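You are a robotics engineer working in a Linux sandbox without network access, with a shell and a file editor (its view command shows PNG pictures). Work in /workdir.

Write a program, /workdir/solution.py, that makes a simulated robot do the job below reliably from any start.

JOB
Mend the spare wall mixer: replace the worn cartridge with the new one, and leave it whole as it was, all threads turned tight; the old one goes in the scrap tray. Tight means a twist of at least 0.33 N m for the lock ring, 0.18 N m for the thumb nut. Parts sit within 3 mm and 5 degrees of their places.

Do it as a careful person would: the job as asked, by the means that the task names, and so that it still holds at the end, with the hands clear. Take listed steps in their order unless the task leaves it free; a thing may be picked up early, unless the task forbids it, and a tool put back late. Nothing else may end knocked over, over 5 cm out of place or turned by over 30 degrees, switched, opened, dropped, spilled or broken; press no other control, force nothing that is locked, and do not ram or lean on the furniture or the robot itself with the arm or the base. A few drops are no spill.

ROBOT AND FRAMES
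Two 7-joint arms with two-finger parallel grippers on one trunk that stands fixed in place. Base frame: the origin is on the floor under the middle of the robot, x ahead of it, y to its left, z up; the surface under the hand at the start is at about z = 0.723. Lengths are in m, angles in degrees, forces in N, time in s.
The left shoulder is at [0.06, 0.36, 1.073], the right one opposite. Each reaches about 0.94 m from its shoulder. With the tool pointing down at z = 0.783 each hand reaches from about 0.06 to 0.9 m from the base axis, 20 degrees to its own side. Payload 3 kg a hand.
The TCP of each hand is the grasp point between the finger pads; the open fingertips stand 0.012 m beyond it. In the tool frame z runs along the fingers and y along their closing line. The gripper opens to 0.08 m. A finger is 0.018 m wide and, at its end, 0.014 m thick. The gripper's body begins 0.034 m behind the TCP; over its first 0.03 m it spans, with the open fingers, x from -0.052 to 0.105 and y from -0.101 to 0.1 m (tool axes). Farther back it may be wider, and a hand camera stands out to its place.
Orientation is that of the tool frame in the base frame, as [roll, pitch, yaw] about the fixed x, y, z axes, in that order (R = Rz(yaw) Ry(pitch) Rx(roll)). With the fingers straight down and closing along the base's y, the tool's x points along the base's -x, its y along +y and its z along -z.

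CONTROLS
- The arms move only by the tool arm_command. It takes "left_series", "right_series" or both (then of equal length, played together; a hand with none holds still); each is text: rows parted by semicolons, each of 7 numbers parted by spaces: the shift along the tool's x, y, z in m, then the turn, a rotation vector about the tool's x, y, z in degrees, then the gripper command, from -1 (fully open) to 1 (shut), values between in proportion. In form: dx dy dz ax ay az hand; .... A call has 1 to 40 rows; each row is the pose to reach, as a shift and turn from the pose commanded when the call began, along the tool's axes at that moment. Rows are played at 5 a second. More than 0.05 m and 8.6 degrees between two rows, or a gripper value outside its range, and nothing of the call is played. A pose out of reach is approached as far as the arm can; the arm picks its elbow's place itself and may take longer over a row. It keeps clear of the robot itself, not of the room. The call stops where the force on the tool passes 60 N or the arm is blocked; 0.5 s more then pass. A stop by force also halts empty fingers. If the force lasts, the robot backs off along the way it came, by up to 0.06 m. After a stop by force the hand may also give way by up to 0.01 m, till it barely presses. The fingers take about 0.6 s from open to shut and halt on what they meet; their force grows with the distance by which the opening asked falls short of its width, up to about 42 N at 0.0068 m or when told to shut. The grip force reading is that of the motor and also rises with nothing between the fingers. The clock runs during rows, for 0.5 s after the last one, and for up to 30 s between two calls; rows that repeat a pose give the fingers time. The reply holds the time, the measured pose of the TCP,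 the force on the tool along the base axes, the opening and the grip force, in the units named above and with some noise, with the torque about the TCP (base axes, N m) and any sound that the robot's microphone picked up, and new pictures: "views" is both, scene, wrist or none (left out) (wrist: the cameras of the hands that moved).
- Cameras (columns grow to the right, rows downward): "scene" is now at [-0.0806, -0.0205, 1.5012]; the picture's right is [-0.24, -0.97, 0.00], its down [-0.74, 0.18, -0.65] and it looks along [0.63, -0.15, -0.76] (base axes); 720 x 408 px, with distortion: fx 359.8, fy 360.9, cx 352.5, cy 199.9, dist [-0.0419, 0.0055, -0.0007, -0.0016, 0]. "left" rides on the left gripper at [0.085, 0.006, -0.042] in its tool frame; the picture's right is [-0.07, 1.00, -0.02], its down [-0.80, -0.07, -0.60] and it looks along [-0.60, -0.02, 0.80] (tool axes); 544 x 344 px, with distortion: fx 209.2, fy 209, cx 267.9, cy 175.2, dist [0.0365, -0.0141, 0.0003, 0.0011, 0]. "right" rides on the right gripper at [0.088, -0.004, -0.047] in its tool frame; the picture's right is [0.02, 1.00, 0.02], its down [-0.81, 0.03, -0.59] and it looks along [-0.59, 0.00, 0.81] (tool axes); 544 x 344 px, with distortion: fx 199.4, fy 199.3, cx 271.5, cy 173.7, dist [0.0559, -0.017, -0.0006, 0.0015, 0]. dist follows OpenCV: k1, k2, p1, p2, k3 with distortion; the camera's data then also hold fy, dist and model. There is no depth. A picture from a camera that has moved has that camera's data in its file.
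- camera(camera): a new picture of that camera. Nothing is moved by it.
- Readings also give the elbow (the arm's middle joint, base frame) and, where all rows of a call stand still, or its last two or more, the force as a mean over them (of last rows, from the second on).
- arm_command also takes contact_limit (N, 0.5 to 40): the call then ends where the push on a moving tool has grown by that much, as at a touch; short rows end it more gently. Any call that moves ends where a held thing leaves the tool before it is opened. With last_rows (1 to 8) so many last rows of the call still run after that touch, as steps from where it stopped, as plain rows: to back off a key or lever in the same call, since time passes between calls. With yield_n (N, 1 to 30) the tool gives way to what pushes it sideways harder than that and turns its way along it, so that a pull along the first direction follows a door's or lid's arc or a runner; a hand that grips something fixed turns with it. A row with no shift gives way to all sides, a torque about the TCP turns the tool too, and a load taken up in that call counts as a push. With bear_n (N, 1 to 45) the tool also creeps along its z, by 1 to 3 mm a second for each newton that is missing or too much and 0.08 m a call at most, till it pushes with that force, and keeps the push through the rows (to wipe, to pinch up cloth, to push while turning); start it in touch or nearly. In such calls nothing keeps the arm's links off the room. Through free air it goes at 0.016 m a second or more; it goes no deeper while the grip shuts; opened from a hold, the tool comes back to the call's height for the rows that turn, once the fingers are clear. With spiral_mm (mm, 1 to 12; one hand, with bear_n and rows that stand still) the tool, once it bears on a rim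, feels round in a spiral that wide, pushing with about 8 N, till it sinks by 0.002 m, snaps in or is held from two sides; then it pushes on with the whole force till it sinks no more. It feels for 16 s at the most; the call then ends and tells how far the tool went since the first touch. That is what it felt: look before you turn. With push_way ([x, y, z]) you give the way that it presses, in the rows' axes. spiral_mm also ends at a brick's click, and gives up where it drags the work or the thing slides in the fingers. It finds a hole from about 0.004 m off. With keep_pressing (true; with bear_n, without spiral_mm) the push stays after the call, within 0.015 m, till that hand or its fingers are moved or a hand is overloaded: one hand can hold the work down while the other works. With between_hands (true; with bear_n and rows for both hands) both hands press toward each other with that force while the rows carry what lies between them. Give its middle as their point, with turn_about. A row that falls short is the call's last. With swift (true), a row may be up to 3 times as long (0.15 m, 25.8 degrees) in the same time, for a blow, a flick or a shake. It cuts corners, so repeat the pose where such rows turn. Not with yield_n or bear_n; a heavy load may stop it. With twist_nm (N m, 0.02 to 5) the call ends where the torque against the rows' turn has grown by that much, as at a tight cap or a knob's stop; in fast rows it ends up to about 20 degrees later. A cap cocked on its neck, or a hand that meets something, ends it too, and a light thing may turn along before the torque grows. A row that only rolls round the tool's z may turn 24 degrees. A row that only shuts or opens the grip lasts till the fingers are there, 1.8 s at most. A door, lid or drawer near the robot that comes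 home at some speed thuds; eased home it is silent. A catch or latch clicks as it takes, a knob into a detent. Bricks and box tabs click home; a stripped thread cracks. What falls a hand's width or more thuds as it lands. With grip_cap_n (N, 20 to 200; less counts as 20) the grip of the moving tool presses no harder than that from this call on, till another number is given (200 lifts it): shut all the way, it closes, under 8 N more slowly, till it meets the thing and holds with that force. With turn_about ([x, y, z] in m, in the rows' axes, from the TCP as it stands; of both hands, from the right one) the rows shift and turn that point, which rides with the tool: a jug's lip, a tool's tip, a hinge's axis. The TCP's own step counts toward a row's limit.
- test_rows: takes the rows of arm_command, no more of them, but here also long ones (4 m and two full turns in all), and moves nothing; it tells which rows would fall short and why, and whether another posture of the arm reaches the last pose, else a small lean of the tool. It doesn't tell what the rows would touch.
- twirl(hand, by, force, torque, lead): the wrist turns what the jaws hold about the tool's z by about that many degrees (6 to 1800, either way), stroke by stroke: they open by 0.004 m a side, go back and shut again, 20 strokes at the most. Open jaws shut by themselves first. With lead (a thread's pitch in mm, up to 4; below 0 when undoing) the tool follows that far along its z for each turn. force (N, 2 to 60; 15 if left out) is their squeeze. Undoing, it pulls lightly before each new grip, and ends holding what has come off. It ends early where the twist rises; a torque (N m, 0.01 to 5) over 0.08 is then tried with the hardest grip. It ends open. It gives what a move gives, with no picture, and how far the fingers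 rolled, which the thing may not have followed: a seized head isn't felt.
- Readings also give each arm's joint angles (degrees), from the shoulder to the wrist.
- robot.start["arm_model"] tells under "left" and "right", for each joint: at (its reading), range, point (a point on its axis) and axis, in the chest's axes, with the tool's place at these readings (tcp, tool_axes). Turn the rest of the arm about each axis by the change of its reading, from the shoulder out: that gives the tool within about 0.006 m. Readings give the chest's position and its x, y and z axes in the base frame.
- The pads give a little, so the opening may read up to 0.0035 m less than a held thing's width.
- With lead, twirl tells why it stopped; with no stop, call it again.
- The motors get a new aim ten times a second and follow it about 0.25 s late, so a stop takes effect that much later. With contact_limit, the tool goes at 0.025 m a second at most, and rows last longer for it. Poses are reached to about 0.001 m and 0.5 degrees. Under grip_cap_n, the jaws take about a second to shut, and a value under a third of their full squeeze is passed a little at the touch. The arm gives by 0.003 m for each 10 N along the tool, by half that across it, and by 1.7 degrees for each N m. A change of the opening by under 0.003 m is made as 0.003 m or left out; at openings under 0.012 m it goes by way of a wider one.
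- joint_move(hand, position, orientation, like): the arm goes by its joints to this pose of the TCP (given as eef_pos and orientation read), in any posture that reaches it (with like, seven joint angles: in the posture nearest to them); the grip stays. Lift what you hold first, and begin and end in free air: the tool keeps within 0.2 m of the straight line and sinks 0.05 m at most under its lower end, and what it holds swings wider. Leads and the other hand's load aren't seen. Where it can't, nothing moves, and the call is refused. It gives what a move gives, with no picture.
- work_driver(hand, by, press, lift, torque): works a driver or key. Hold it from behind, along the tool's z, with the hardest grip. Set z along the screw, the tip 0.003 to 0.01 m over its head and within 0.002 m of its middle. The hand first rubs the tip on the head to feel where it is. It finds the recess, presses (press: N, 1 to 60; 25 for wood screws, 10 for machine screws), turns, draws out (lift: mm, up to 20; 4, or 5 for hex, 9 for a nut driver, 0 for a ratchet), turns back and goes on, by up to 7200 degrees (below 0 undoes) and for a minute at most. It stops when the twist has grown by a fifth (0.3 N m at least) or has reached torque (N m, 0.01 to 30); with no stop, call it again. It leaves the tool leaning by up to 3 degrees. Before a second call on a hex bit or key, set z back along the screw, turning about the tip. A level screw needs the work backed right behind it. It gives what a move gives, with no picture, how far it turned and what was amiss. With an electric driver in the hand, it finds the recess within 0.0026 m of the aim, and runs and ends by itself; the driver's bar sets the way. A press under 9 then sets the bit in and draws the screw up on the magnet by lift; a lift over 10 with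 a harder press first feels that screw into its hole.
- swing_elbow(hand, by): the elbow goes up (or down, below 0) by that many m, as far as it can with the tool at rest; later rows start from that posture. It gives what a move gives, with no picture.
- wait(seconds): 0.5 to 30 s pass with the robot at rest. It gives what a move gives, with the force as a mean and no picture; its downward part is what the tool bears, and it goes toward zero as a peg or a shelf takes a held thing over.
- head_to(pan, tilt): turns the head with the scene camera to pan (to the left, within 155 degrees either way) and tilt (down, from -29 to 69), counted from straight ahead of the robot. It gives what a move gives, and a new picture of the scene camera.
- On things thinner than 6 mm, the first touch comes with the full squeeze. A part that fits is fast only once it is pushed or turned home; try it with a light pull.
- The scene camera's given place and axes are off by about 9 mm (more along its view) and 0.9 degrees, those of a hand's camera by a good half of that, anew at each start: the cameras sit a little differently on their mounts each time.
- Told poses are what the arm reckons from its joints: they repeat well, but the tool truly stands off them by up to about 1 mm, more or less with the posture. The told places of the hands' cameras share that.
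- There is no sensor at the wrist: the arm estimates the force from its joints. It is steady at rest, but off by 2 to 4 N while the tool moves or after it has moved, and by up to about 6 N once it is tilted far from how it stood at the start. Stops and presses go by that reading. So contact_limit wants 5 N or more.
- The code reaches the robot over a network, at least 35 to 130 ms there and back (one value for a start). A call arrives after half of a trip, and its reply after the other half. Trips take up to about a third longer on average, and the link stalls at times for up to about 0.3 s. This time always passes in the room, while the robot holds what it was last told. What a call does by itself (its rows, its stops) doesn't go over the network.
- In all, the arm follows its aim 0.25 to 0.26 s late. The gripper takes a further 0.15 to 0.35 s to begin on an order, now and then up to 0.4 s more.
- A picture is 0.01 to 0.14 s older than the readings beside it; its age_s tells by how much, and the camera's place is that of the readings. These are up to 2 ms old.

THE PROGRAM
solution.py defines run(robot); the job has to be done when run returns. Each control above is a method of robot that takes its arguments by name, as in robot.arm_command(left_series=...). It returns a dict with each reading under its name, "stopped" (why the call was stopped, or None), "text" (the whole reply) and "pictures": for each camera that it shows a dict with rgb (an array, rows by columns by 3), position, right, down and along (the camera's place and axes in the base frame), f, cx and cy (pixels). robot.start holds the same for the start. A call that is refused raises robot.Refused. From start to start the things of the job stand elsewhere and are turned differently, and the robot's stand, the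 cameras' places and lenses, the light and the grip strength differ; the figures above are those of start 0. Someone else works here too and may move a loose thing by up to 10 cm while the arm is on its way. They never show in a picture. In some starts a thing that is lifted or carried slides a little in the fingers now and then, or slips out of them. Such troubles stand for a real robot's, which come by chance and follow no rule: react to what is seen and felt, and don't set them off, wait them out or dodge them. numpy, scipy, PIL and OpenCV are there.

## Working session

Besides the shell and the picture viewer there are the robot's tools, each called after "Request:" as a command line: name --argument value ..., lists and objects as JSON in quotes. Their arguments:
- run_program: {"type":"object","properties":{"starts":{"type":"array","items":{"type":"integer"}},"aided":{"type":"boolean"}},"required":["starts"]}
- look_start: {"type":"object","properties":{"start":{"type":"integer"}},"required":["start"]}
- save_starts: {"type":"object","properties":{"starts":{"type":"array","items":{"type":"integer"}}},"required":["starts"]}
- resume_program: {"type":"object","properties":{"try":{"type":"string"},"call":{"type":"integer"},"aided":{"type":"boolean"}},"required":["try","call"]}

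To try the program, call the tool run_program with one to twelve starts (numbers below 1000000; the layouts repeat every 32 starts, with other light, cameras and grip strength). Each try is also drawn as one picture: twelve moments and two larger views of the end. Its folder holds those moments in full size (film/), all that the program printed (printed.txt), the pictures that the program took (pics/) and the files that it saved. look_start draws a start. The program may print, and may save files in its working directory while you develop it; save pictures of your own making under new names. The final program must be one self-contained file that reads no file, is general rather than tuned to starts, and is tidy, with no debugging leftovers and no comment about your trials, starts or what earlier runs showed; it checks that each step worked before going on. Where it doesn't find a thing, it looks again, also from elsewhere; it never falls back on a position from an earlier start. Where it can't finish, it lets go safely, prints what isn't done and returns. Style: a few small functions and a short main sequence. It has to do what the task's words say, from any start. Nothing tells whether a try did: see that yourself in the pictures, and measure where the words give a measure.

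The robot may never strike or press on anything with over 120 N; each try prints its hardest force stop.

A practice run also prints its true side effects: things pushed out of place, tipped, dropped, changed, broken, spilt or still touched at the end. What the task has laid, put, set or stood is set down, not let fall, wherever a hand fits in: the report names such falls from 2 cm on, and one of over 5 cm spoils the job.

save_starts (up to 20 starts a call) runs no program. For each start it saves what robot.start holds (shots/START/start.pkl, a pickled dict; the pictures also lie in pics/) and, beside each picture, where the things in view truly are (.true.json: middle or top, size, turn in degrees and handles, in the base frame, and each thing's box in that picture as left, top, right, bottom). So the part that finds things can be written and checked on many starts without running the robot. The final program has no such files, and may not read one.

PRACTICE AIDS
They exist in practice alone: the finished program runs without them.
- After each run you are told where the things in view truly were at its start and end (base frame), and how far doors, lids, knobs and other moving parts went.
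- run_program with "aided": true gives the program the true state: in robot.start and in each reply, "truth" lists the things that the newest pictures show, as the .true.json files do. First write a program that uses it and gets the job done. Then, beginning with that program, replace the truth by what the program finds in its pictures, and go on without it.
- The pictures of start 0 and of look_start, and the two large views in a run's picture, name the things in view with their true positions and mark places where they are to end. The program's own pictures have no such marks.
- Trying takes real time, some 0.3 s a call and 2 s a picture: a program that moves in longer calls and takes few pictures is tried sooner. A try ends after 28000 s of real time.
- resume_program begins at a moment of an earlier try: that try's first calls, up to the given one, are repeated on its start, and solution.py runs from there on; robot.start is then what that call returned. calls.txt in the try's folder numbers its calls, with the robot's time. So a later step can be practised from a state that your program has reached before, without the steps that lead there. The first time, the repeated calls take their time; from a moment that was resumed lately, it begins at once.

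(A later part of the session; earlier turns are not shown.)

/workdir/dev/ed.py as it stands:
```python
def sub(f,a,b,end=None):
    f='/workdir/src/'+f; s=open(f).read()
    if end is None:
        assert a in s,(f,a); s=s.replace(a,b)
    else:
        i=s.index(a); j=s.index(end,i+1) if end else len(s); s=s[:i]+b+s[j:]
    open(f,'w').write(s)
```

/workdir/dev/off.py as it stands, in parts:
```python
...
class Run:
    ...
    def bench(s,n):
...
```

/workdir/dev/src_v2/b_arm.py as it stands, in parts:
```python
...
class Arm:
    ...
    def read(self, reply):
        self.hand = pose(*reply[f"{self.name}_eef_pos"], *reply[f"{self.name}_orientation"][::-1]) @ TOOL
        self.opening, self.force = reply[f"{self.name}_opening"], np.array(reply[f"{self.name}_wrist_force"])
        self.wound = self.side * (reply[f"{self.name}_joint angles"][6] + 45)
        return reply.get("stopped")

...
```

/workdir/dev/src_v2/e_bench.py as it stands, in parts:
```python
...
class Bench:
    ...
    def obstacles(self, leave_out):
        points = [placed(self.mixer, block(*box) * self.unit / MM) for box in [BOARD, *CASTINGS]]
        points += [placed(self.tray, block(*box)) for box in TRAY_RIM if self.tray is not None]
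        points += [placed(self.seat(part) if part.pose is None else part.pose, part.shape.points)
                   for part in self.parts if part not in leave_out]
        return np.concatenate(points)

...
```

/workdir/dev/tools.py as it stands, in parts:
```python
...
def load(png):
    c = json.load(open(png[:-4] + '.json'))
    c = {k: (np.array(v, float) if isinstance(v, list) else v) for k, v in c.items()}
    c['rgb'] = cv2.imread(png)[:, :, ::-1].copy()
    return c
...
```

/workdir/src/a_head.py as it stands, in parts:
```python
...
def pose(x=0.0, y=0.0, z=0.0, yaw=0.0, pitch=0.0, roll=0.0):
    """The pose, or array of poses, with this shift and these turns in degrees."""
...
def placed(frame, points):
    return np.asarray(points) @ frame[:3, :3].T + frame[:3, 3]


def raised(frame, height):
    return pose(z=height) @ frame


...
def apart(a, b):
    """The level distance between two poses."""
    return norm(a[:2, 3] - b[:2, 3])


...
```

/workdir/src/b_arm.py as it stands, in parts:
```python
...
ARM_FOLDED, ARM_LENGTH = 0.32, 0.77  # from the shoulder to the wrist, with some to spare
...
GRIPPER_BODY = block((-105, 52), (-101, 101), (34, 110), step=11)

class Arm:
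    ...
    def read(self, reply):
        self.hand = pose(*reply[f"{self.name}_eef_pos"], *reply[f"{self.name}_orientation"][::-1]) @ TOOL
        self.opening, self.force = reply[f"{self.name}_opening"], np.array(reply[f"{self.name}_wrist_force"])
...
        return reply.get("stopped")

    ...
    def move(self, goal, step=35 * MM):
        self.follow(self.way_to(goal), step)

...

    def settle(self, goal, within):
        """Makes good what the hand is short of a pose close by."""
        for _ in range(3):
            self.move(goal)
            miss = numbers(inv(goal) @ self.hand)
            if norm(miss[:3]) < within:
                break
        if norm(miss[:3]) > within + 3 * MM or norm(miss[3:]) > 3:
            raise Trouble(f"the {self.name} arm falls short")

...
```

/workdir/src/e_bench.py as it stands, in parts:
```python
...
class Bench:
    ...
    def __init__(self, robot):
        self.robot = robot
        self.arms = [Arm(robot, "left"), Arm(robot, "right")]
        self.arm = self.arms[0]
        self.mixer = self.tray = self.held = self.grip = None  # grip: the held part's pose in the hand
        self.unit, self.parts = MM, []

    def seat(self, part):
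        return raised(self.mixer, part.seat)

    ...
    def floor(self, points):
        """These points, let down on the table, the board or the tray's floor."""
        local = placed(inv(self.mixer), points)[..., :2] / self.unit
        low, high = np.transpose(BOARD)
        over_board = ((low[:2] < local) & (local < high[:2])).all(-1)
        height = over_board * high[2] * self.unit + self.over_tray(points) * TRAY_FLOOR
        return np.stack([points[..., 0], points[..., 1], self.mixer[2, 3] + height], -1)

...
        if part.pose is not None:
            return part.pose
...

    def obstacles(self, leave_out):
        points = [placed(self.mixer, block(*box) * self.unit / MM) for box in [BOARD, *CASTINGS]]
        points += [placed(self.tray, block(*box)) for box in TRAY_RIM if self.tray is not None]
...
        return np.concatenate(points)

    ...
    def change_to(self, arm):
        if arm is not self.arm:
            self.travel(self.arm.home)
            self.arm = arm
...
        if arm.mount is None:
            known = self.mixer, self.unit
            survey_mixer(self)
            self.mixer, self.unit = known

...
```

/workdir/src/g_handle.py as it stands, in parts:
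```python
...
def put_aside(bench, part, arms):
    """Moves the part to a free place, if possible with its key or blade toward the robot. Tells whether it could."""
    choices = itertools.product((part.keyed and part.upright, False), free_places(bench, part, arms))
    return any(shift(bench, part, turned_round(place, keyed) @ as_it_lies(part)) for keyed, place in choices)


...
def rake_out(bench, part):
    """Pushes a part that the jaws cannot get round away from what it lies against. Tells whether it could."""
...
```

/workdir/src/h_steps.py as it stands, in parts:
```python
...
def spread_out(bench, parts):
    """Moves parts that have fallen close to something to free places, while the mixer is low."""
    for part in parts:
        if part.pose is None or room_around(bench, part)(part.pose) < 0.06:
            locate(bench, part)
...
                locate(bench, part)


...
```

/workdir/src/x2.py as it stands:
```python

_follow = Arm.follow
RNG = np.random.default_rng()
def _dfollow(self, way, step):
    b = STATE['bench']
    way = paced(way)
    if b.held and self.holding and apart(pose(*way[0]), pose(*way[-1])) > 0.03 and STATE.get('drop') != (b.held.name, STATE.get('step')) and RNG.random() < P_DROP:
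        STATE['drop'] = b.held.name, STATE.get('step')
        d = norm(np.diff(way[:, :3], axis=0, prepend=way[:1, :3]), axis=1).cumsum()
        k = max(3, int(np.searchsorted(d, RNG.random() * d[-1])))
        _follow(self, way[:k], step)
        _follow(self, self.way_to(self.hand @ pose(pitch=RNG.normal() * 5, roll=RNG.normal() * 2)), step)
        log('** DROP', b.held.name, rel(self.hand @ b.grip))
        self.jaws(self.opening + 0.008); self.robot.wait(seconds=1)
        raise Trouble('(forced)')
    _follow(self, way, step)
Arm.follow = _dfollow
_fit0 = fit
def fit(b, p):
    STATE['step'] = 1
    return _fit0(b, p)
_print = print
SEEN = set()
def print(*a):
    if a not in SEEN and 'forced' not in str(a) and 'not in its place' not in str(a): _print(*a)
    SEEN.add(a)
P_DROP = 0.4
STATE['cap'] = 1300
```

```bash
cd /workdir/dev && grep -c "untwist\|whereabouts" ../src/*.py; cat > e.py <<'EOF'
from ed import sub
sub('b_arm.py','GRIPPER_BODY =','EASY_POSTURE = [15, -15, 5, 135, 0, 60, 20]\nGRIPPER_BODY =')
sub('b_arm.py','''        self.wound = self.side * (reply[f"{self.name}_joint angles"][6] + 45)
''','''        joints = np.array(reply[f"{self.name}_joint angles"])
        self.wound, self.twisted = self.side * (joints[6] + 45), any(abs(joints[:3]) > [110, 90, 90])
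''')
sub('b_arm.py','''    def settle(''','''    def untwist(self):
        """Goes high up, and there by the joints into a posture that is far from their ends."""
        self.move(raised(self.hand, self.home[2, 3] - self.hand[2, 3]))
        self.move(pose(0.45, 0.25 * self.side, self.home[2, 3]))
        self.read(self.robot.joint_move(hand=self.name, position=self.hand[:3, 3].tolist(),
                                        orientation=[180, 0, 180], like=EASY_POSTURE))

    def settle(''')
sub('e_bench.py','''        arm = self.arm
        level =''','''        arm = self.arm
        if arm.twisted:
            arm.untwist()
        level =''')
sub('e_bench.py','''            self.arm = arm
''','''            self.arm = arm
            arm.untwist()
''')
sub('e_bench.py','''    def obstacles(''','''    def whereabouts(self, part):
        """The part's pose or, while that is not known, the likeliest one."""
        if part.pose is not None:
            return part.pose
        lost_at = pose(*self.floor(part.trace))
        return self.seat(part) if apart(lost_at, self.mixer) < 0.06 else lost_at

    def obstacles(''')
sub('e_bench.py','''        points += [placed(self.seat(part) if part.pose is None else part.pose, part.shape.points)
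                   for part in self.parts if part not in leave_out]''','''        points += [placed(self.whereabouts(part), part.shape.points) for part in self.parts if part not in leave_out]''')
sub('h_steps.py','''            if not put_aside(bench, part, bench.arms[:1]) and rake_out(bench, part):''','''            if put_aside(bench, part, bench.arms[:1]) or rake_out(bench, part):''')
EOF
python3 e.py; cd ..; ./build.sh x2.py; python3 - <<'EOF'
import pickle,glob,numpy as np
for d in sorted(glob.glob('/workdir/runs/027_*')):
    C=pickle.load(open(d+'/calls.pkl','rb'))
    print(d[-11:],[abs(np.array([c[3][h+'_joint angles'] for c in C if h+'_joint angles' in c[3]])).max(0)[:3].round().tolist() for h in ('left','right')])
EOF
W=130 dev/drops 030 | grep -v "tilt 0 TRUE.*tilt 0\|DROP\|left the"
```

```text
../src/a_head.py:0
../src/b_arm.py:0
../src/c_view.py:0
../src/d_parts.py:0
../src/e_bench.py:0
../src/f_find.py:0
../src/g_handle.py:0
../src/h_steps.py:0
../src/x1.py:0
../src/x2.py:0
../src/z_dev.py:0
1461 ../solution.py
027_start10 [[73.0, 60.0, 65.0], [10.0, 47.0, 34.0]]
027_start12 [[74.0, 54.0, 63.0], [3.0, 42.0, 23.0]]
027_start21 [[52.0, 66.0, 66.0], [66.0, 60.0, 54.0]]
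027_start25 [[8.0, 41.0, 18.0], [52.0, 58.0, 51.0]]
027_start27 [[74.0, 66.0, 64.0], [56.0, 63.0, 44.0]]
027_start28 [[82.0, 60.0, 62.0], [56.0, 57.0, 43.0]]
027_start29 [[86.0, 61.0, 65.0], [55.0, 59.0, 42.0]]
027_start31 [[79.0, 63.0, 69.0], [3.0, 42.0, 24.0]]
/027_start4 [[87.0, 63.0, 68.0], [53.0, 53.0, 50.0]]
/027_start5 [[66.0, 55.0, 63.0], [5.0, 41.0, 22.0]]
/027_start6 [[113.0, 76.0, 146.0], [59.0, 54.0, 47.0]]
/027_start9 [[71.0, 67.0, 69.0], [62.0, 74.0, 34.0]]
== 030_start0
95  thumb nut [-135.6 50.9 11.4 -108.3 89.9 -180. ] tilt 90 TRUE@95 [-134.5 59.1 -5.8] yaw -25 tilt 88 
397  new cartridge [-111.8 -86. 12.5 -136.5 90. 0. ] tilt 90 TRUE@397 [-138.2 -110.1 -4.8] yaw -136 tilt
== 030_start1
543  lock ring [-146.7 -27.2 27.7 -168. 0. -180. ] tilt 180 TRUE@509 [-146.1 -27.6 -0.2] yaw 26 tilt 18
== 030_start11
245  lock ring [-101.3 112.7 -1. -20.3 0.5 -0.4] tilt 1 TRUE@245 [-100.2 113.8 -0.2] yaw 0 tilt 0 (4s)
309  worn cartridge [-137. -168.7 12.5 -12.4 90. 0. ] tilt 90 TRUE@309 [-100. -176.8 -3.2] yaw -12 tilt 
639  lock ring [-192.9 32.1 25.4 165.3 0. 180. ] tilt 180 TRUE@639 [-192. 32.4 -0.1] yaw -132 tilt 180 
== 030_start15
== 030_start17
111  thumb nut [-213.3 -191.7 11.9 17.5 90. 0. ] tilt 90 TRUE@111 [-204.6 -189.3 -6. ] yaw 19 tilt 88 
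225  lock ring [-0.6 -0.1 82.1 -0. 0.8 -0.1] tilt 1 TRUE@225 [-0.2 0.3 83. ] yaw -92 tilt 0 
360  thumb nut [-225.5 -102.7 12. 2.5 90. 0. ] tilt 90 TRUE@360 [-216.4 -102. -6. ] yaw 5 tilt 88 
== 030_start19
130  lever [-1.8 -0.4 122.2 -4.3 -8.5 5.2] tilt 10 TRUE@130 [-35.9 3.8 99.1] yaw -6 tilt 18 (4s)
159  lever [-92.8 5.7 12.8 5.8 -5. -90. ] tilt 90 TRUE@159 [-128.8 12. -5.9] yaw -84 tilt 90 (16s)
== 030_start2
734  thumb nut [-113.6 128.6 12.6 -142.3 90. 0. ] tilt 90 TRUE@734 [-121.1 123.5 -5.6] yaw 36 tilt 88 
== 030_start22
217  cover sleeve [-169. 47.3 32.3 -170.9 0. -180. ] tilt 180 TRUE@182 [-162.3 55.6 -3.8] yaw -104 tilt 
350  cover sleeve [-177.6 -13.6 32.3 -170.9 0. -180. ] tilt 180 TRUE@350 [-178.4 -14.8 0.2] yaw -97 tilt
499  new cartridge [-118.2 -10.6 1.1 2.1 0. 0. ] tilt 0 TRUE@386 [-202.4 -18.2 18.1] yaw 0 tilt 1 (7s)
666  cover sleeve [-147.5 -2.9 32.6 -170.9 0. -180. ] tilt 180 TRUE@644 [-137.1 10.7 57.5] yaw 11 tilt 
== 030_start24
105  thumb nut [-120.8 130.9 11.3 145.6 90. 0. ] tilt 90 TRUE@105 [-128.1 136.3 -1.1] yaw 147 tilt 86 
303  worn cartridge [-184.8 -75.4 12.3 138.2 90. 0. ] tilt 90 TRUE@303 [-211. -51.5 -3.1] yaw 139 tilt 9
== 030_start3
299  worn cartridge [-227.9 12.1 11.8 156.1 90. 0. ] tilt 90 TRUE@299 [-260.6 25.5 -7.7] yaw -24 tilt 90
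```

```bash
cd /workdir && W=170 dev/lg 030_start19 105 160 | grep -v "{12}\|twirl\|fit_mixer\|{10}\|{6}" | uniq | grep -v "x3" | head -40; W=170 dev/lg 030_start19 280 460 | grep "lever\|set_down\|fit " | grep -v FIT | head -20; ls dev/x_*; cat dev/x_drop.py | head -30
```

```text
 110 265.1 measure -> MEASURED lever [0.6 0.4 105.8 0.7 -3.1 1.1] tilt 3 TRUE@110 [-35.1 0.9 101.1] yaw -1 tilt 3 (5s)
 110 265.1 park lever
 110 265.1 choose_grip -> right [0. 0. 122.4 0.7 0. 0. ] w 26.4 
 116 279.4 grasp -> opening 25.5 
 117 282.1 . {25} z 159.7 open 15.2 F [-0.3, -0.2, 1.8] the held thing left the tool; 
 117 282.1 !! park the part slipped out of the fingers
 117 282.1 !! take_off the part slipped out of the fingers
 123 290.4 take_off lever
 130 302.3 measure -> MEASURED lever [-1.8 -0.4 122.2 -4.3 -8.5 5.2] tilt 10 TRUE@130 [-35.9 3.8 99.1] yaw -6 tilt 18 (4s)
 130 302.3 park lever
 130 302.3 choose_grip -> right [0. 0. 138.7 -4.3 0. 0. ] w 26.4 
 139 318.6 grasp -> opening 25.8 
 140 320.2 . {25} z 158.9 open 25.8 F [-0.1, -0.8, -1.0] 
 140 320.2 set_down [-200. -20. 0. 0. 0. 0.]
 142 325.5 ** SLID mixer lever [0.1 0.2 -0.6 0.6 -10. ] open 25.8
 142 325.5 ** DROP lever [-95.7 -10.2 63.8 -2. 10.6 -1.9]
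 143 327.0 ** ['heard: thud']
 144 328.7 . wait {'seconds': 1} z 79.6 open 33.8 F [0.9, -1.0, 0.6] 
 144 328.7 !! set_down (forced)
 144 328.7 !! park (forced)
 144 328.7 !! take_off (forced)
 150 336.7 take_off lever
 159 351.3 measure -> MEASURED lever [-92.8 5.7 12.8 5.8 -5. -90. ] tilt 90 TRUE@159 [-128.8 12. -5.9] yaw -84 tilt 90 (16s)
 159 351.3 take_off cover sleeve
 302 684.6 measure -> MEASURED lever [-92.9 5.5 13.9 6.4 -5. -90. ] tilt 90 TRUE@302 [-128.8 12. -5.9] yaw -84 tilt 90 (17s)
 311 712.9 set_down [-206.3 -301.2 13.2 7. -5. -90. ]
 313 722.5 ** SLID mixer lever [0.5 0.3 -0.4 3.9 0. ] open 20.1
 320 733.8 fit new cartridge
 339 763.1 set_down [-240. -300. 0. 0. 0. 0.]
 343 769.7 !! set_down (forced)
 343 769.7 !! fit (forced)
 349 777.8 fit new cartridge
 365 810.9 set_down [-240. -300. 0. 0. 0. 0.]
 366 814.5 ** MOVED mixer lever since 365 [0.421, -0.256, 0.729] 172.0 -> [0.333, -0.212, 0.727] 154.0 90 hand [559.4 -276.7 774.2]
 400 873.5 set_down [-237.8 -301.9 2.1 139. 10. 0. ]
 425 923.5 set_down [-240. -300. 0. 0. 0. 0.]
dev/x_drop.py
def upset(bench, part, turn):
    locate(bench, part)
    place = free_places(bench, part, bench.arms[:1], 0.1)[0]
    pick_up(bench, part, *choose_grip(bench, part, turned_round(place)))
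    arm = bench.arm
    bench.carry(raised(place, 0.06))
    arm.move(raised(arm.hand, 0.05) @ turn)
    arm.jaws(arm.opening + 0.012); bench.robot.wait(seconds=2)
    free_hand(bench)
def right(bench, part):
    for _ in range(7):
        locate(bench, part)
        if part.upright: return
        tip_over(bench, part)
def _run(robot):
    bench = make_bench(robot)
    for k, turn in TESTS:
        part = bench.parts[k]
        try:
            upset(bench, part, turn)
            persist(right, bench, part)
        except Trouble as e: print('FAILED', part.name, e)
```

```bash
cd /workdir; cat build.sh; wc -l src/*.py; ls; ls dev
```

```text
#!/bin/bash
cd /workdir/src
if [ "$1" = final ]; then cat [a-h]_*.py > ../solution.py; else cat [a-h]_*.py z_dev.py $1 > ../solution.py; fi
python3 -m py_compile ../solution.py && wc -l ../solution.py
  142 src/a_head.py
  139 src/b_arm.py
  124 src/c_view.py
   84 src/d_parts.py
  165 src/e_bench.py
  223 src/f_find.py
  268 src/g_handle.py
  174 src/h_steps.py
   36 src/x1.py
   28 src/x2.py
  114 src/z_dev.py
 1497 total
__pycache__
build.sh
dev
pics
runs
shots
solution.py
src
start0
b1.pkl
base.py
cal0.npy
cases.pkl
cl.py
coarse.py
drops
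e.py
e1.py
e2.py
e3.py
ed.py
ev
jt.py
keycases.pkl
keycases2.pkl
lg
lib0.py
looks.pkl
m0.pkl
m1.pkl
m1.png
m2.png
m3.png
mkbench.py
mkm.py
mkx.py
models.py
mp.py
off.py
pic.py
sc.py
sheet.py
src_v1
src_v2
t1.py
t2.py
t3.py
t4.py
t5.py
t6.py
t7.py
t8.py
t_b1.py
t_b2.py
t_b3.py
t_key.py
t_key2.py
t_key3.py
t_key4.py
t_key5.py
t_l.py
t_m.py
t_m2.py
t_match.py
t_n.py
t_n2.py
t_p.py
t_r.py
t_t.py
t_wide.py
tools.py
v0.py
v1.py
viz.py
x_drop.py
z.png
```

```bash
cd /workdir; cat src/a_head.py src/b_arm.py src/c_view.py
```

```text
"""Mends the spare wall mixer: takes it apart, swaps the cartridge and builds it up again.

Poses are 4 x 4 matrices in the base frame. A part's frame has its origin under its axis, z along
the axis and -x toward its blade or key. The mixer's frame lies likewise on the table. A hand's
frame has its origin at the TCP, z toward the wrist and -x toward the camera.
"""
import itertools
from contextlib import suppress
from dataclasses import dataclass
from functools import cached_property

import cv2
import numpy as np
from numpy.linalg import inv, norm
from scipy import ndimage
from scipy.optimize import least_squares
from scipy.sparse.csgraph import dijkstra
from scipy.spatial import ConvexHull, cKDTree
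from scipy.spatial.transform import Rotation

MM = 0.001


class Trouble(Exception):
    """A step did not work."""


# ---------------------------------------------------------------- geometry

def pose(x=0.0, y=0.0, z=0.0, yaw=0.0, pitch=0.0, roll=0.0):
    """The pose, or array of poses, with this shift and these turns in degrees."""
    values = np.stack(np.broadcast_arrays(x, y, z, yaw, pitch, roll), -1)
    flat = values.reshape(-1, 6)
    result = np.tile(np.eye(4), (len(flat), 1, 1))
    result[:, :3, :3] = Rotation.from_euler("ZYX", flat[:, 3:], degrees=True).as_matrix()
    result[:, :3, 3] = flat[:, :3]
    return result.reshape(*values.shape[:-1], 4, 4)


def numbers(frame):
    """The arguments for which pose() gives this frame."""
    return np.r_[frame[:3, 3], Rotation.from_matrix(frame[:3, :3]).as_euler("ZYX", degrees=True)]


def placed(frame, points):
    return np.asarray(points) @ frame[:3, :3].T + frame[:3, 3]


def raised(frame, height):
    return pose(z=height) @ frame


def bearing(vector):
    return np.degrees(np.arctan2(vector[1], vector[0]))


def tilt_of(frame):
    return np.degrees(np.arccos(np.clip(frame[2, 2], -1, 1)))


def wrapped(angle, middle=0.0):
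    return (angle - middle + 180) % 360 - 180 + middle


def apart(a, b):
    """The level distance between two poses."""
    return norm(a[:2, 3] - b[:2, 3])


def paced(way, step=5 * MM, turn=3):
    """The numbers of poses spread evenly along this way of such numbers, at most a step and a turn apart."""
    legs = np.diff(way, axis=0, prepend=way[:1])
    count = np.maximum(norm(legs[:, :3], axis=1) / step, norm(legs[:, 3:], axis=1) / turn).cumsum()
    ticks = np.linspace(0, count[-1], int(count[-1]) + 2)
    return np.transpose([np.interp(ticks, count, column) for column in way.T])


def level_grid(centre, reach, step):
    ticks = np.arange(-round(reach / step), round(reach / step) + 1) * step
    x, y = np.meshgrid(ticks, ticks, indexing="ij")
    return np.dstack([x, y, 0 * x]) + centre


def block(*ranges, step=8):
    """Points all over a box, from its ranges along x, y and z in mm."""
    ticks = [np.linspace(low, high, int((high - low) / step) + 2) for low, high in ranges]
    points = np.stack(np.meshgrid(*ticks), -1).reshape(-1, 3)
    return points[((points == points.min(0)) | (points == points.max(0))).any(1)] * MM


def lathe(*profile, sides=32):
    """The corners of a turned solid with these (radius, height) pairs."""
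    angle = (np.arange(sides) + 0.5) * 2 * np.pi / sides
    return np.concatenate([np.c_[r * np.cos(angle), r * np.sin(angle), 0 * angle + z] for r, z in profile])


def bar(*sections):
    """The corners of a bar along x with these (x, half width, bottom, top) sections."""
    return np.array([[x, side * half, z] for x, half, *heights in sections for z in heights for side in (-1, 1)])


class Shape:
    """Short edge pieces of some convex solids and of the rims of their holes, all given in mm."""

    def __init__(self, solids, rims, unit):
        self.hulls = [ConvexHull(corners * unit) for corners in solids]
        self.middle = self.hulls[0].min_bound / 2 + self.hulls[0].max_bound / 2
        self.core = lathe((0.8, 0.4), (0.8, 0.7), sides=8) * self.hulls[0].max_bound
        edges = []
        for hull in self.hulls:
            for (face, k), other in np.ndenumerate(hull.neighbors):
                n0, n1 = hull.equations[[face, other], :3]
                if face < other and n0 @ n1 < 0.999:
                    edges.append((*hull.points[np.delete(hull.simplices[face], k)], n0, n1, n0 @ n1 < 0.87))
        for rim in rims:
            normal, rim = [0, 0, 1 if rim[0, 2] else -1], rim * unit
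            edges += [(a, b, normal, normal, True) for a, b in zip(rim, np.roll(rim, 1, 0))]
        pieces = []
        for a, b, *faces in edges:
            count = 1 if norm(b - a) < 6 * MM else int(norm(b - a) / (3 * MM)) + 1
            pieces += [(a + (b - a) * (k + 0.5) / count, (b - a) / count, *faces) for k in range(count)]
        self.points, self.spans, *self.normals, self.sharp = map(np.array, zip(*pieces))

    def resting(self, frame):
        """The pose, turned like this frame, in which the shape touches z = 0 with its middle over the origin."""
        return pose(*-placed(frame, self.middle)[:2], -placed(frame, self.points)[:, 2].min()) @ frame

    def outline(self, eyes):
        """Which pieces show as an edge from each of these places."""
        front0, front1 = (eyes @ n.T > (n * self.points).sum(1) for n in self.normals)
        return (front0 != front1) | (front0 & self.sharp)

    def hides(self, points, eye):
        hidden = np.zeros(len(points), bool)
        for hull in self.hulls:
            normals, offsets = hull.equations[:, :3].T, hull.equations[:, 3] + 0.3 * MM
            rate = (eye - points) @ normals + 1e-12
            crossing = -(points @ normals + offsets) / rate
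            hidden |= np.where(rate < 0, crossing, 0).max(1) < np.where(rate > 0, crossing, 1).min(1)
        return hidden


# ---------------------------------------------------------------- arms

TOOL = np.diag([-1.0, 1.0, -1.0, 1.0])  # the tool's frame in the hand's, and the other way round
TIPS, PALM, WRIST, WIDE = 12 * MM, 34 * MM, 210 * MM, 80 * MM
ARM_FOLDED, ARM_LENGTH = 0.32, 0.77  # from the shoulder to the wrist, with some to spare
EASY_POSTURE = [15, -15, 5, 135, 0, 60, 20]
GRIPPER_BODY = block((-105, 52), (-101, 101), (34, 110), step=11)


class Arm:
    """One arm with its last readings."""

    def __init__(self, robot, name):
        self.robot, self.name = robot, name
        self.side = 1 if name == "left" else -1
        self.shoulder = np.array([0.06, 0.36 * self.side, 1.073])
        self.home = pose(0.36, 0.52 * self.side, 1.08)
        self.mount, self.gap = None, WIDE
        self.holding = self.sag = 0.0  # the width that the jaws shut on, and how far that part has slid down
        self.read(robot.start)

    def read(self, reply):
        self.hand = pose(*reply[f"{self.name}_eef_pos"], *reply[f"{self.name}_orientation"][::-1]) @ TOOL
        self.opening, self.force = reply[f"{self.name}_opening"], np.array(reply[f"{self.name}_wrist_force"])
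        joints = np.array(reply[f"{self.name}_joint angles"])
        self.wound, self.twisted = self.side * (joints[6] + 45), any(abs(joints[:3]) > [110, 90, 90])
        return reply.get("stopped")

    def heading(self, frame):
        return bearing(frame[:3, 3] - self.shoulder)

    def wrist_turn(self, hand):
        """How far the last joint stands from the middle of its range."""
        return wrapped(bearing(hand[:, 0]) - self.heading(hand) + 45 * self.side)

    def stretch(self, hand):
        return norm(placed(hand, [0, 0, WRIST]) - self.shoulder)

    def covers(self, point, short):
        """Whether the arm gets this near the point without crossing over to the other arm."""
        offset = point - self.shoulder
        return norm(offset[:2]) < ARM_LENGTH + short and self.side * bearing(offset) > -62

    def reaches(self, hand):
        return (ARM_FOLDED < self.stretch(hand) < ARM_LENGTH and abs(self.wrist_turn(hand)) < 145
                and self.covers(hand[:3, 3], WRIST))

    def way_to(self, goal):
        """The numbers of this pose and of the goal, turning the way round that the wrist allows."""
        ends = np.array([numbers(self.hand), numbers(goal)])
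        ends[:, 3] = [wrapped(self.wrist_turn(end), middle) + self.heading(end) - 45 * self.side
                      for end, middle in ((self.hand, self.wound), (goal, self.wound / 5))]
        return ends

    def series(self, hands):
        steps = TOOL @ inv(self.hand) @ hands @ TOOL
        turns = Rotation.from_matrix(steps[:, :3, :3]).as_rotvec(degrees=True)
        rows = [[*step[:3, 3], *turn, 1 - 2 * self.gap / WIDE] for step, turn in zip(steps, turns)]
        return {f"{self.name}_series": "; ".join(" ".join(f"{value:.5f}" for value in row) for row in rows)}

    def play(self, hands, **options):
        stopped = self.read(self.robot.arm_command(**self.series(hands), **options))
        if "left the tool" in str(stopped) or self.opening < 2.5 * MM < self.holding:
            self.holding = 0.0
            raise Trouble("the part slipped out of the fingers")
        if self.opening < 0.75 * self.holding:
            self.holding, self.sag = self.opening, 20 * MM
            raise Trouble("the part slid down in the fingers")
        return stopped

    def follow(self, way, step):
        """Goes along this way through free air, by `step` a row at most."""
        hands = pose(*paced(way, step, 7.5)[1:].T)
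        for first in range(0, len(hands), 22):
            if self.play(hands[first:first + 22]):
                raise Trouble(f"something stopped the {self.name} arm")

    def move(self, goal, step=35 * MM):
        self.follow(self.way_to(goal), step)

    def untwist(self):
        """Goes high up, and there by the joints into a posture that is far from their ends."""
        self.move(raised(self.hand, self.home[2, 3] - self.hand[2, 3]))
        self.move(pose(0.45, 0.25 * self.side, self.home[2, 3]))
        self.read(self.robot.joint_move(hand=self.name, position=self.hand[:3, 3].tolist(),
                                        orientation=[180, 0, 180], like=EASY_POSTURE))

    def settle(self, goal, within):
        """Makes good what the hand is short of a pose close by."""
        for _ in range(3):
            self.move(goal)
            miss = numbers(inv(goal) @ self.hand)
            if norm(miss[:3]) < within:
                break
        if norm(miss[:3]) > within + 3 * MM or norm(miss[3:]) > 3:
            raise Trouble(f"the {self.name} arm falls short")

    def press(self, depth, force, step=2 * MM):
        """Goes straight down by this much at most. Tells whether it met something."""
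        sinks = np.linspace(0, -depth, min(int(abs(depth) / step) + 2, 41))[1:]
        return bool(self.play(raised(self.hand, sinks), contact_limit=force))

    def push(self, force):
        """Pushes down with this force (below 0: pulls up), giving way to side forces, and eases off again."""
        rest, aim, height = self.force, self.hand[:3, 3], self.hand[2, 3]
        for _ in range(24):
            step = np.r_[0.12 * (self.force - rest)[:2], -2.5 * np.sign(force)] * MM
            aim = aim + step
            if self.play([pose(*step) @ self.hand]):
                return
            if (self.force - rest)[2] / force > 1 or abs(self.hand[2, 3] - height) > 20 * MM:
                break
        self.play([pose(*self.hand[:3, 3] - aim) @ self.hand] * 2)

    def jaws(self, gap):
        self.gap, self.holding, self.sag = min(gap, WIDE), 0.0, 0.0
        self.play([self.hand])
        self.holding = self.opening if gap == 0 else 0.0

    def twirl(self, **settings):
        """Turns what is between the jaws, and tells why that ended early, if it did."""
        stopped = self.read(self.robot.twirl(hand=self.name, force=40, **settings))
        self.gap, self.holding = self.opening, 0.0
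        return stopped

    def fingers(self, gap):
        """Points on each of the two fingers, in the hand's frame."""
        points = block((-9.5, 9.5), (0, 15), (-12, 34))
        points[:, 1] = gap / 2 + points[:, 1] * np.interp(points[:, 2], [0, PALM], [1, 1.8])
        return [points, points * [1, -1, 1]]

    def bulk(self, gap):
        return np.concatenate([GRIPPER_BODY, *self.fingers(gap)])

    def look(self):
        picture = self.robot.camera(camera=self.name)["pictures"][self.name]
        return View(picture, self.mount, [placed(self.hand, finger) for finger in self.fingers(self.opening)])


# ---------------------------------------------------------------- pictures

class View:
    """A picture with its camera. `mount` corrects the camera's told place and axes."""

    def __init__(self, picture, mount=None, fingers=()):
        self.picture, self.fingers = picture, fingers
        self.rgb = np.asarray(picture["rgb"], np.float32)
        self.lens = np.array([[picture["f"], 0, picture["cx"]],
                              [0, picture.get("fy", picture["f"]), picture["cy"]], [0, 0, 1]])
        self.distortion = np.array(picture.get("dist", np.zeros(5)), float)
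        logs = np.log(cv2.GaussianBlur(self.rgb, (0, 0), 0.7) + 6)
        layers = [logs[..., 0] - logs[..., 1], logs[..., 0] - logs[..., 2], logs[..., 1]]
        self.red, self.warmth, self.light = (layer - np.median(layer) for layer in layers)
        self.fields = {}
        self.remount(np.zeros(6) if mount is None else mount)

    def remount(self, mount):
        told = np.array([self.picture[name] for name in ("right", "down", "along")], float)
        self.eye = self.picture["position"] + mount[:3] @ told
        self.axes = Rotation.from_rotvec(mount[3:]).as_matrix() @ told

    def pixels(self, points):
        local = (points - self.eye) @ self.axes.T
        x, y = (local[..., k] / np.maximum(local[..., 2], MM) for k in (0, 1))
        k1, k2, p1, p2, k3 = self.distortion
        rr = np.minimum(x * x + y * y, 4)
        gain = 1 + rr * (k1 + rr * (k2 + rr * k3))
        bent = [x * gain + 2 * p1 * x * y + p2 * (rr + 2 * x * x),
                y * gain + 2 * p2 * x * y + p1 * (rr + 2 * y * y)]
        return np.stack(bent, -1) * self.lens.diagonal()[:2] + self.lens[:2, 2]

    def sample(self, layer, points, outside=np.nan):
        """The values of a picture layer where these points show."""
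        rows_columns = np.moveaxis(self.pixels(points), -1, 0)[::-1]
        return ndimage.map_coordinates(np.where(self.free, layer, outside), rows_columns, float, 1, cval=outside)

    @cached_property
    def free(self):
        """Where the hand's own fingers are not in the way."""
        mask = np.ones(self.rgb.shape[:2], np.uint8)
        for corners in self.fingers:
            cv2.fillConvexPoly(mask, cv2.convexHull(self.pixels(corners).round().astype(np.int32)), 0)
        return mask > 0

    @cached_property
    def ridges(self):
        """Thin edges at twice the picture's size, as the cosine and sine of twice their direction."""
        image = cv2.resize(np.sqrt(self.rgb + 10), None, fx=2, fy=2, interpolation=cv2.INTER_CUBIC)
        dy, dx = np.gradient(cv2.GaussianBlur(image, (0, 0), 1.4), axis=(0, 1))
        doubled = ((dx + 1j * dy) ** 2).sum(2)
        slope, angle = np.sqrt(abs(doubled)), np.angle(doubled) / 2
        grid, across = np.indices(slope.shape), np.array([np.sin(angle), np.cos(angle)])
        beside = np.maximum(*(ndimage.map_coordinates(slope, grid + k * across, order=1) for k in (-1, 1)))
        edges = -doubled * (slope > beside) / (slope ** 2 + (4 * np.median(slope)) ** 2 + 1e-6)
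        return np.dstack([edges.real, edges.imag]).astype(np.float32)

    @cached_property
    def busy(self):
        """Which pixels have clear edges near them."""
        edges = cv2.GaussianBlur(norm(self.ridges, axis=2) ** 3, (0, 0), 8)[::2, ::2]
        return ndimage.maximum_filter(edges, 25) > 0.03

    def pale_spots(self):
        """How far each pixel is the middle of a small spot that is paler than all around it."""
        level = np.log(self.rgb[..., 0] + 20)
        xx, xy, yy = (ndimage.gaussian_filter(level, 2.2, order) for order in ((0, 2), (1, 1), (2, 0)))
        return ndimage.gaussian_filter(np.maximum(0, -xx - yy - np.hypot(xx - yy, 2 * xy)), 1.5) * 5

    def edge_match(self, starts, ends, blur):
        """For short lines in space: their images as complex numbers, and how well an edge runs along each."""
        if blur not in self.fields:
            self.fields[blur] = cv2.GaussianBlur(self.ridges, (0, 0), 2 * blur) * 5 * blur
        a, b = self.pixels(starts), self.pixels(ends)
        at, line = (a + b).T[::-1], (b - a) @ [1, 1j] + 1e-9
        cos, sin = (ndimage.map_coordinates(self.fields[blur][..., k], at + 0.5, order=1) for k in (0, 1))
        free = ndimage.map_coordinates(self.free, at / 2, order=0)
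        return line, np.where(free, ((cos + 1j * sin) * line.conj() / line).real, np.nan)


def outline_score(views, shape, poses, blur, shown=None):
    """For each pose, the share of the shape's outline that lies on edges in the pictures."""
    total, length = np.zeros(len(poses)), np.full(len(poses), 1e-6)
    turns, shifts = poses[:, :3, :3], poses[:, :3, 3]
    for k, view in enumerate(views):
        outline = shape.outline(np.einsum("nij,ni->nj", turns, view.eye - shifts))
        which, piece = np.nonzero(outline if shown is None else outline & shown[k])
        middles = np.einsum("nij,nj->ni", turns[which], shape.points[piece]) + shifts[which]
        halves = np.einsum("nij,nj->ni", turns[which], shape.spans[piece]) / 2
        line, match = view.edge_match(middles - halves, middles + halves, blur)
        total += np.bincount(which, abs(line) * np.nan_to_num(match), len(poses))
        length += np.bincount(which, abs(line) * np.where(np.isnan(match), 0.3, 1), len(poses))
    return total / length


def weakest_score(views, shape, frame):
    """The outline's score in the direction where it is worst, so that a straight edge alone counts for nothing."""
    sums = np.full(2, 1e-6)
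    for view in views:
        eye = placed(inv(frame), view.eye)
        shown = shape.outline(eye) & ~shape.hides(shape.points, eye)
        starts, ends = (placed(frame, shape.points + half * shape.spans)[shown] for half in (-0.5, 0.5))
        line, match = view.edge_match(starts, ends, 0.7)
        weights = np.array([np.nan_to_num(match), np.where(np.isnan(match), 0.3, 1)])
        sums += weights @ abs(line) - abs(weights @ (line ** 2 / abs(line)))
    return sums[0] / sums[1]


def fit_outline(views, shape, guess, spread):
    """The best pose near the guess, and its score. `spread` is the doubt in each argument of pose(), in level axes."""
    random = np.random.default_rng(0)
    pivot = pose(*placed(guess, shape.middle), bearing(guess[:, 1]) - 90)
    offset = inv(pivot) @ guess
    best, scatter = np.zeros(6), np.diag(np.square(spread))
    for blur in (2, 2, 1.2, 1.2, 1.2, 0.7, 0.7, 0.7, 0.7):
        shown = [~shape.hides(shape.points, placed(inv(guess), view.eye)) for view in views]
        trials = np.vstack([best, random.multivariate_normal(best, scatter, 300)])
        scores = outline_score(views, shape, pivot @ pose(*trials.T) @ offset, blur, shown)
        leaders = trials[np.argsort(-scores)[:30]]
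        best, scatter = leaders[0], 1.5 * np.cov(leaders.T)
        guess = pivot @ pose(*best) @ offset
    return guess, scores.max()
```

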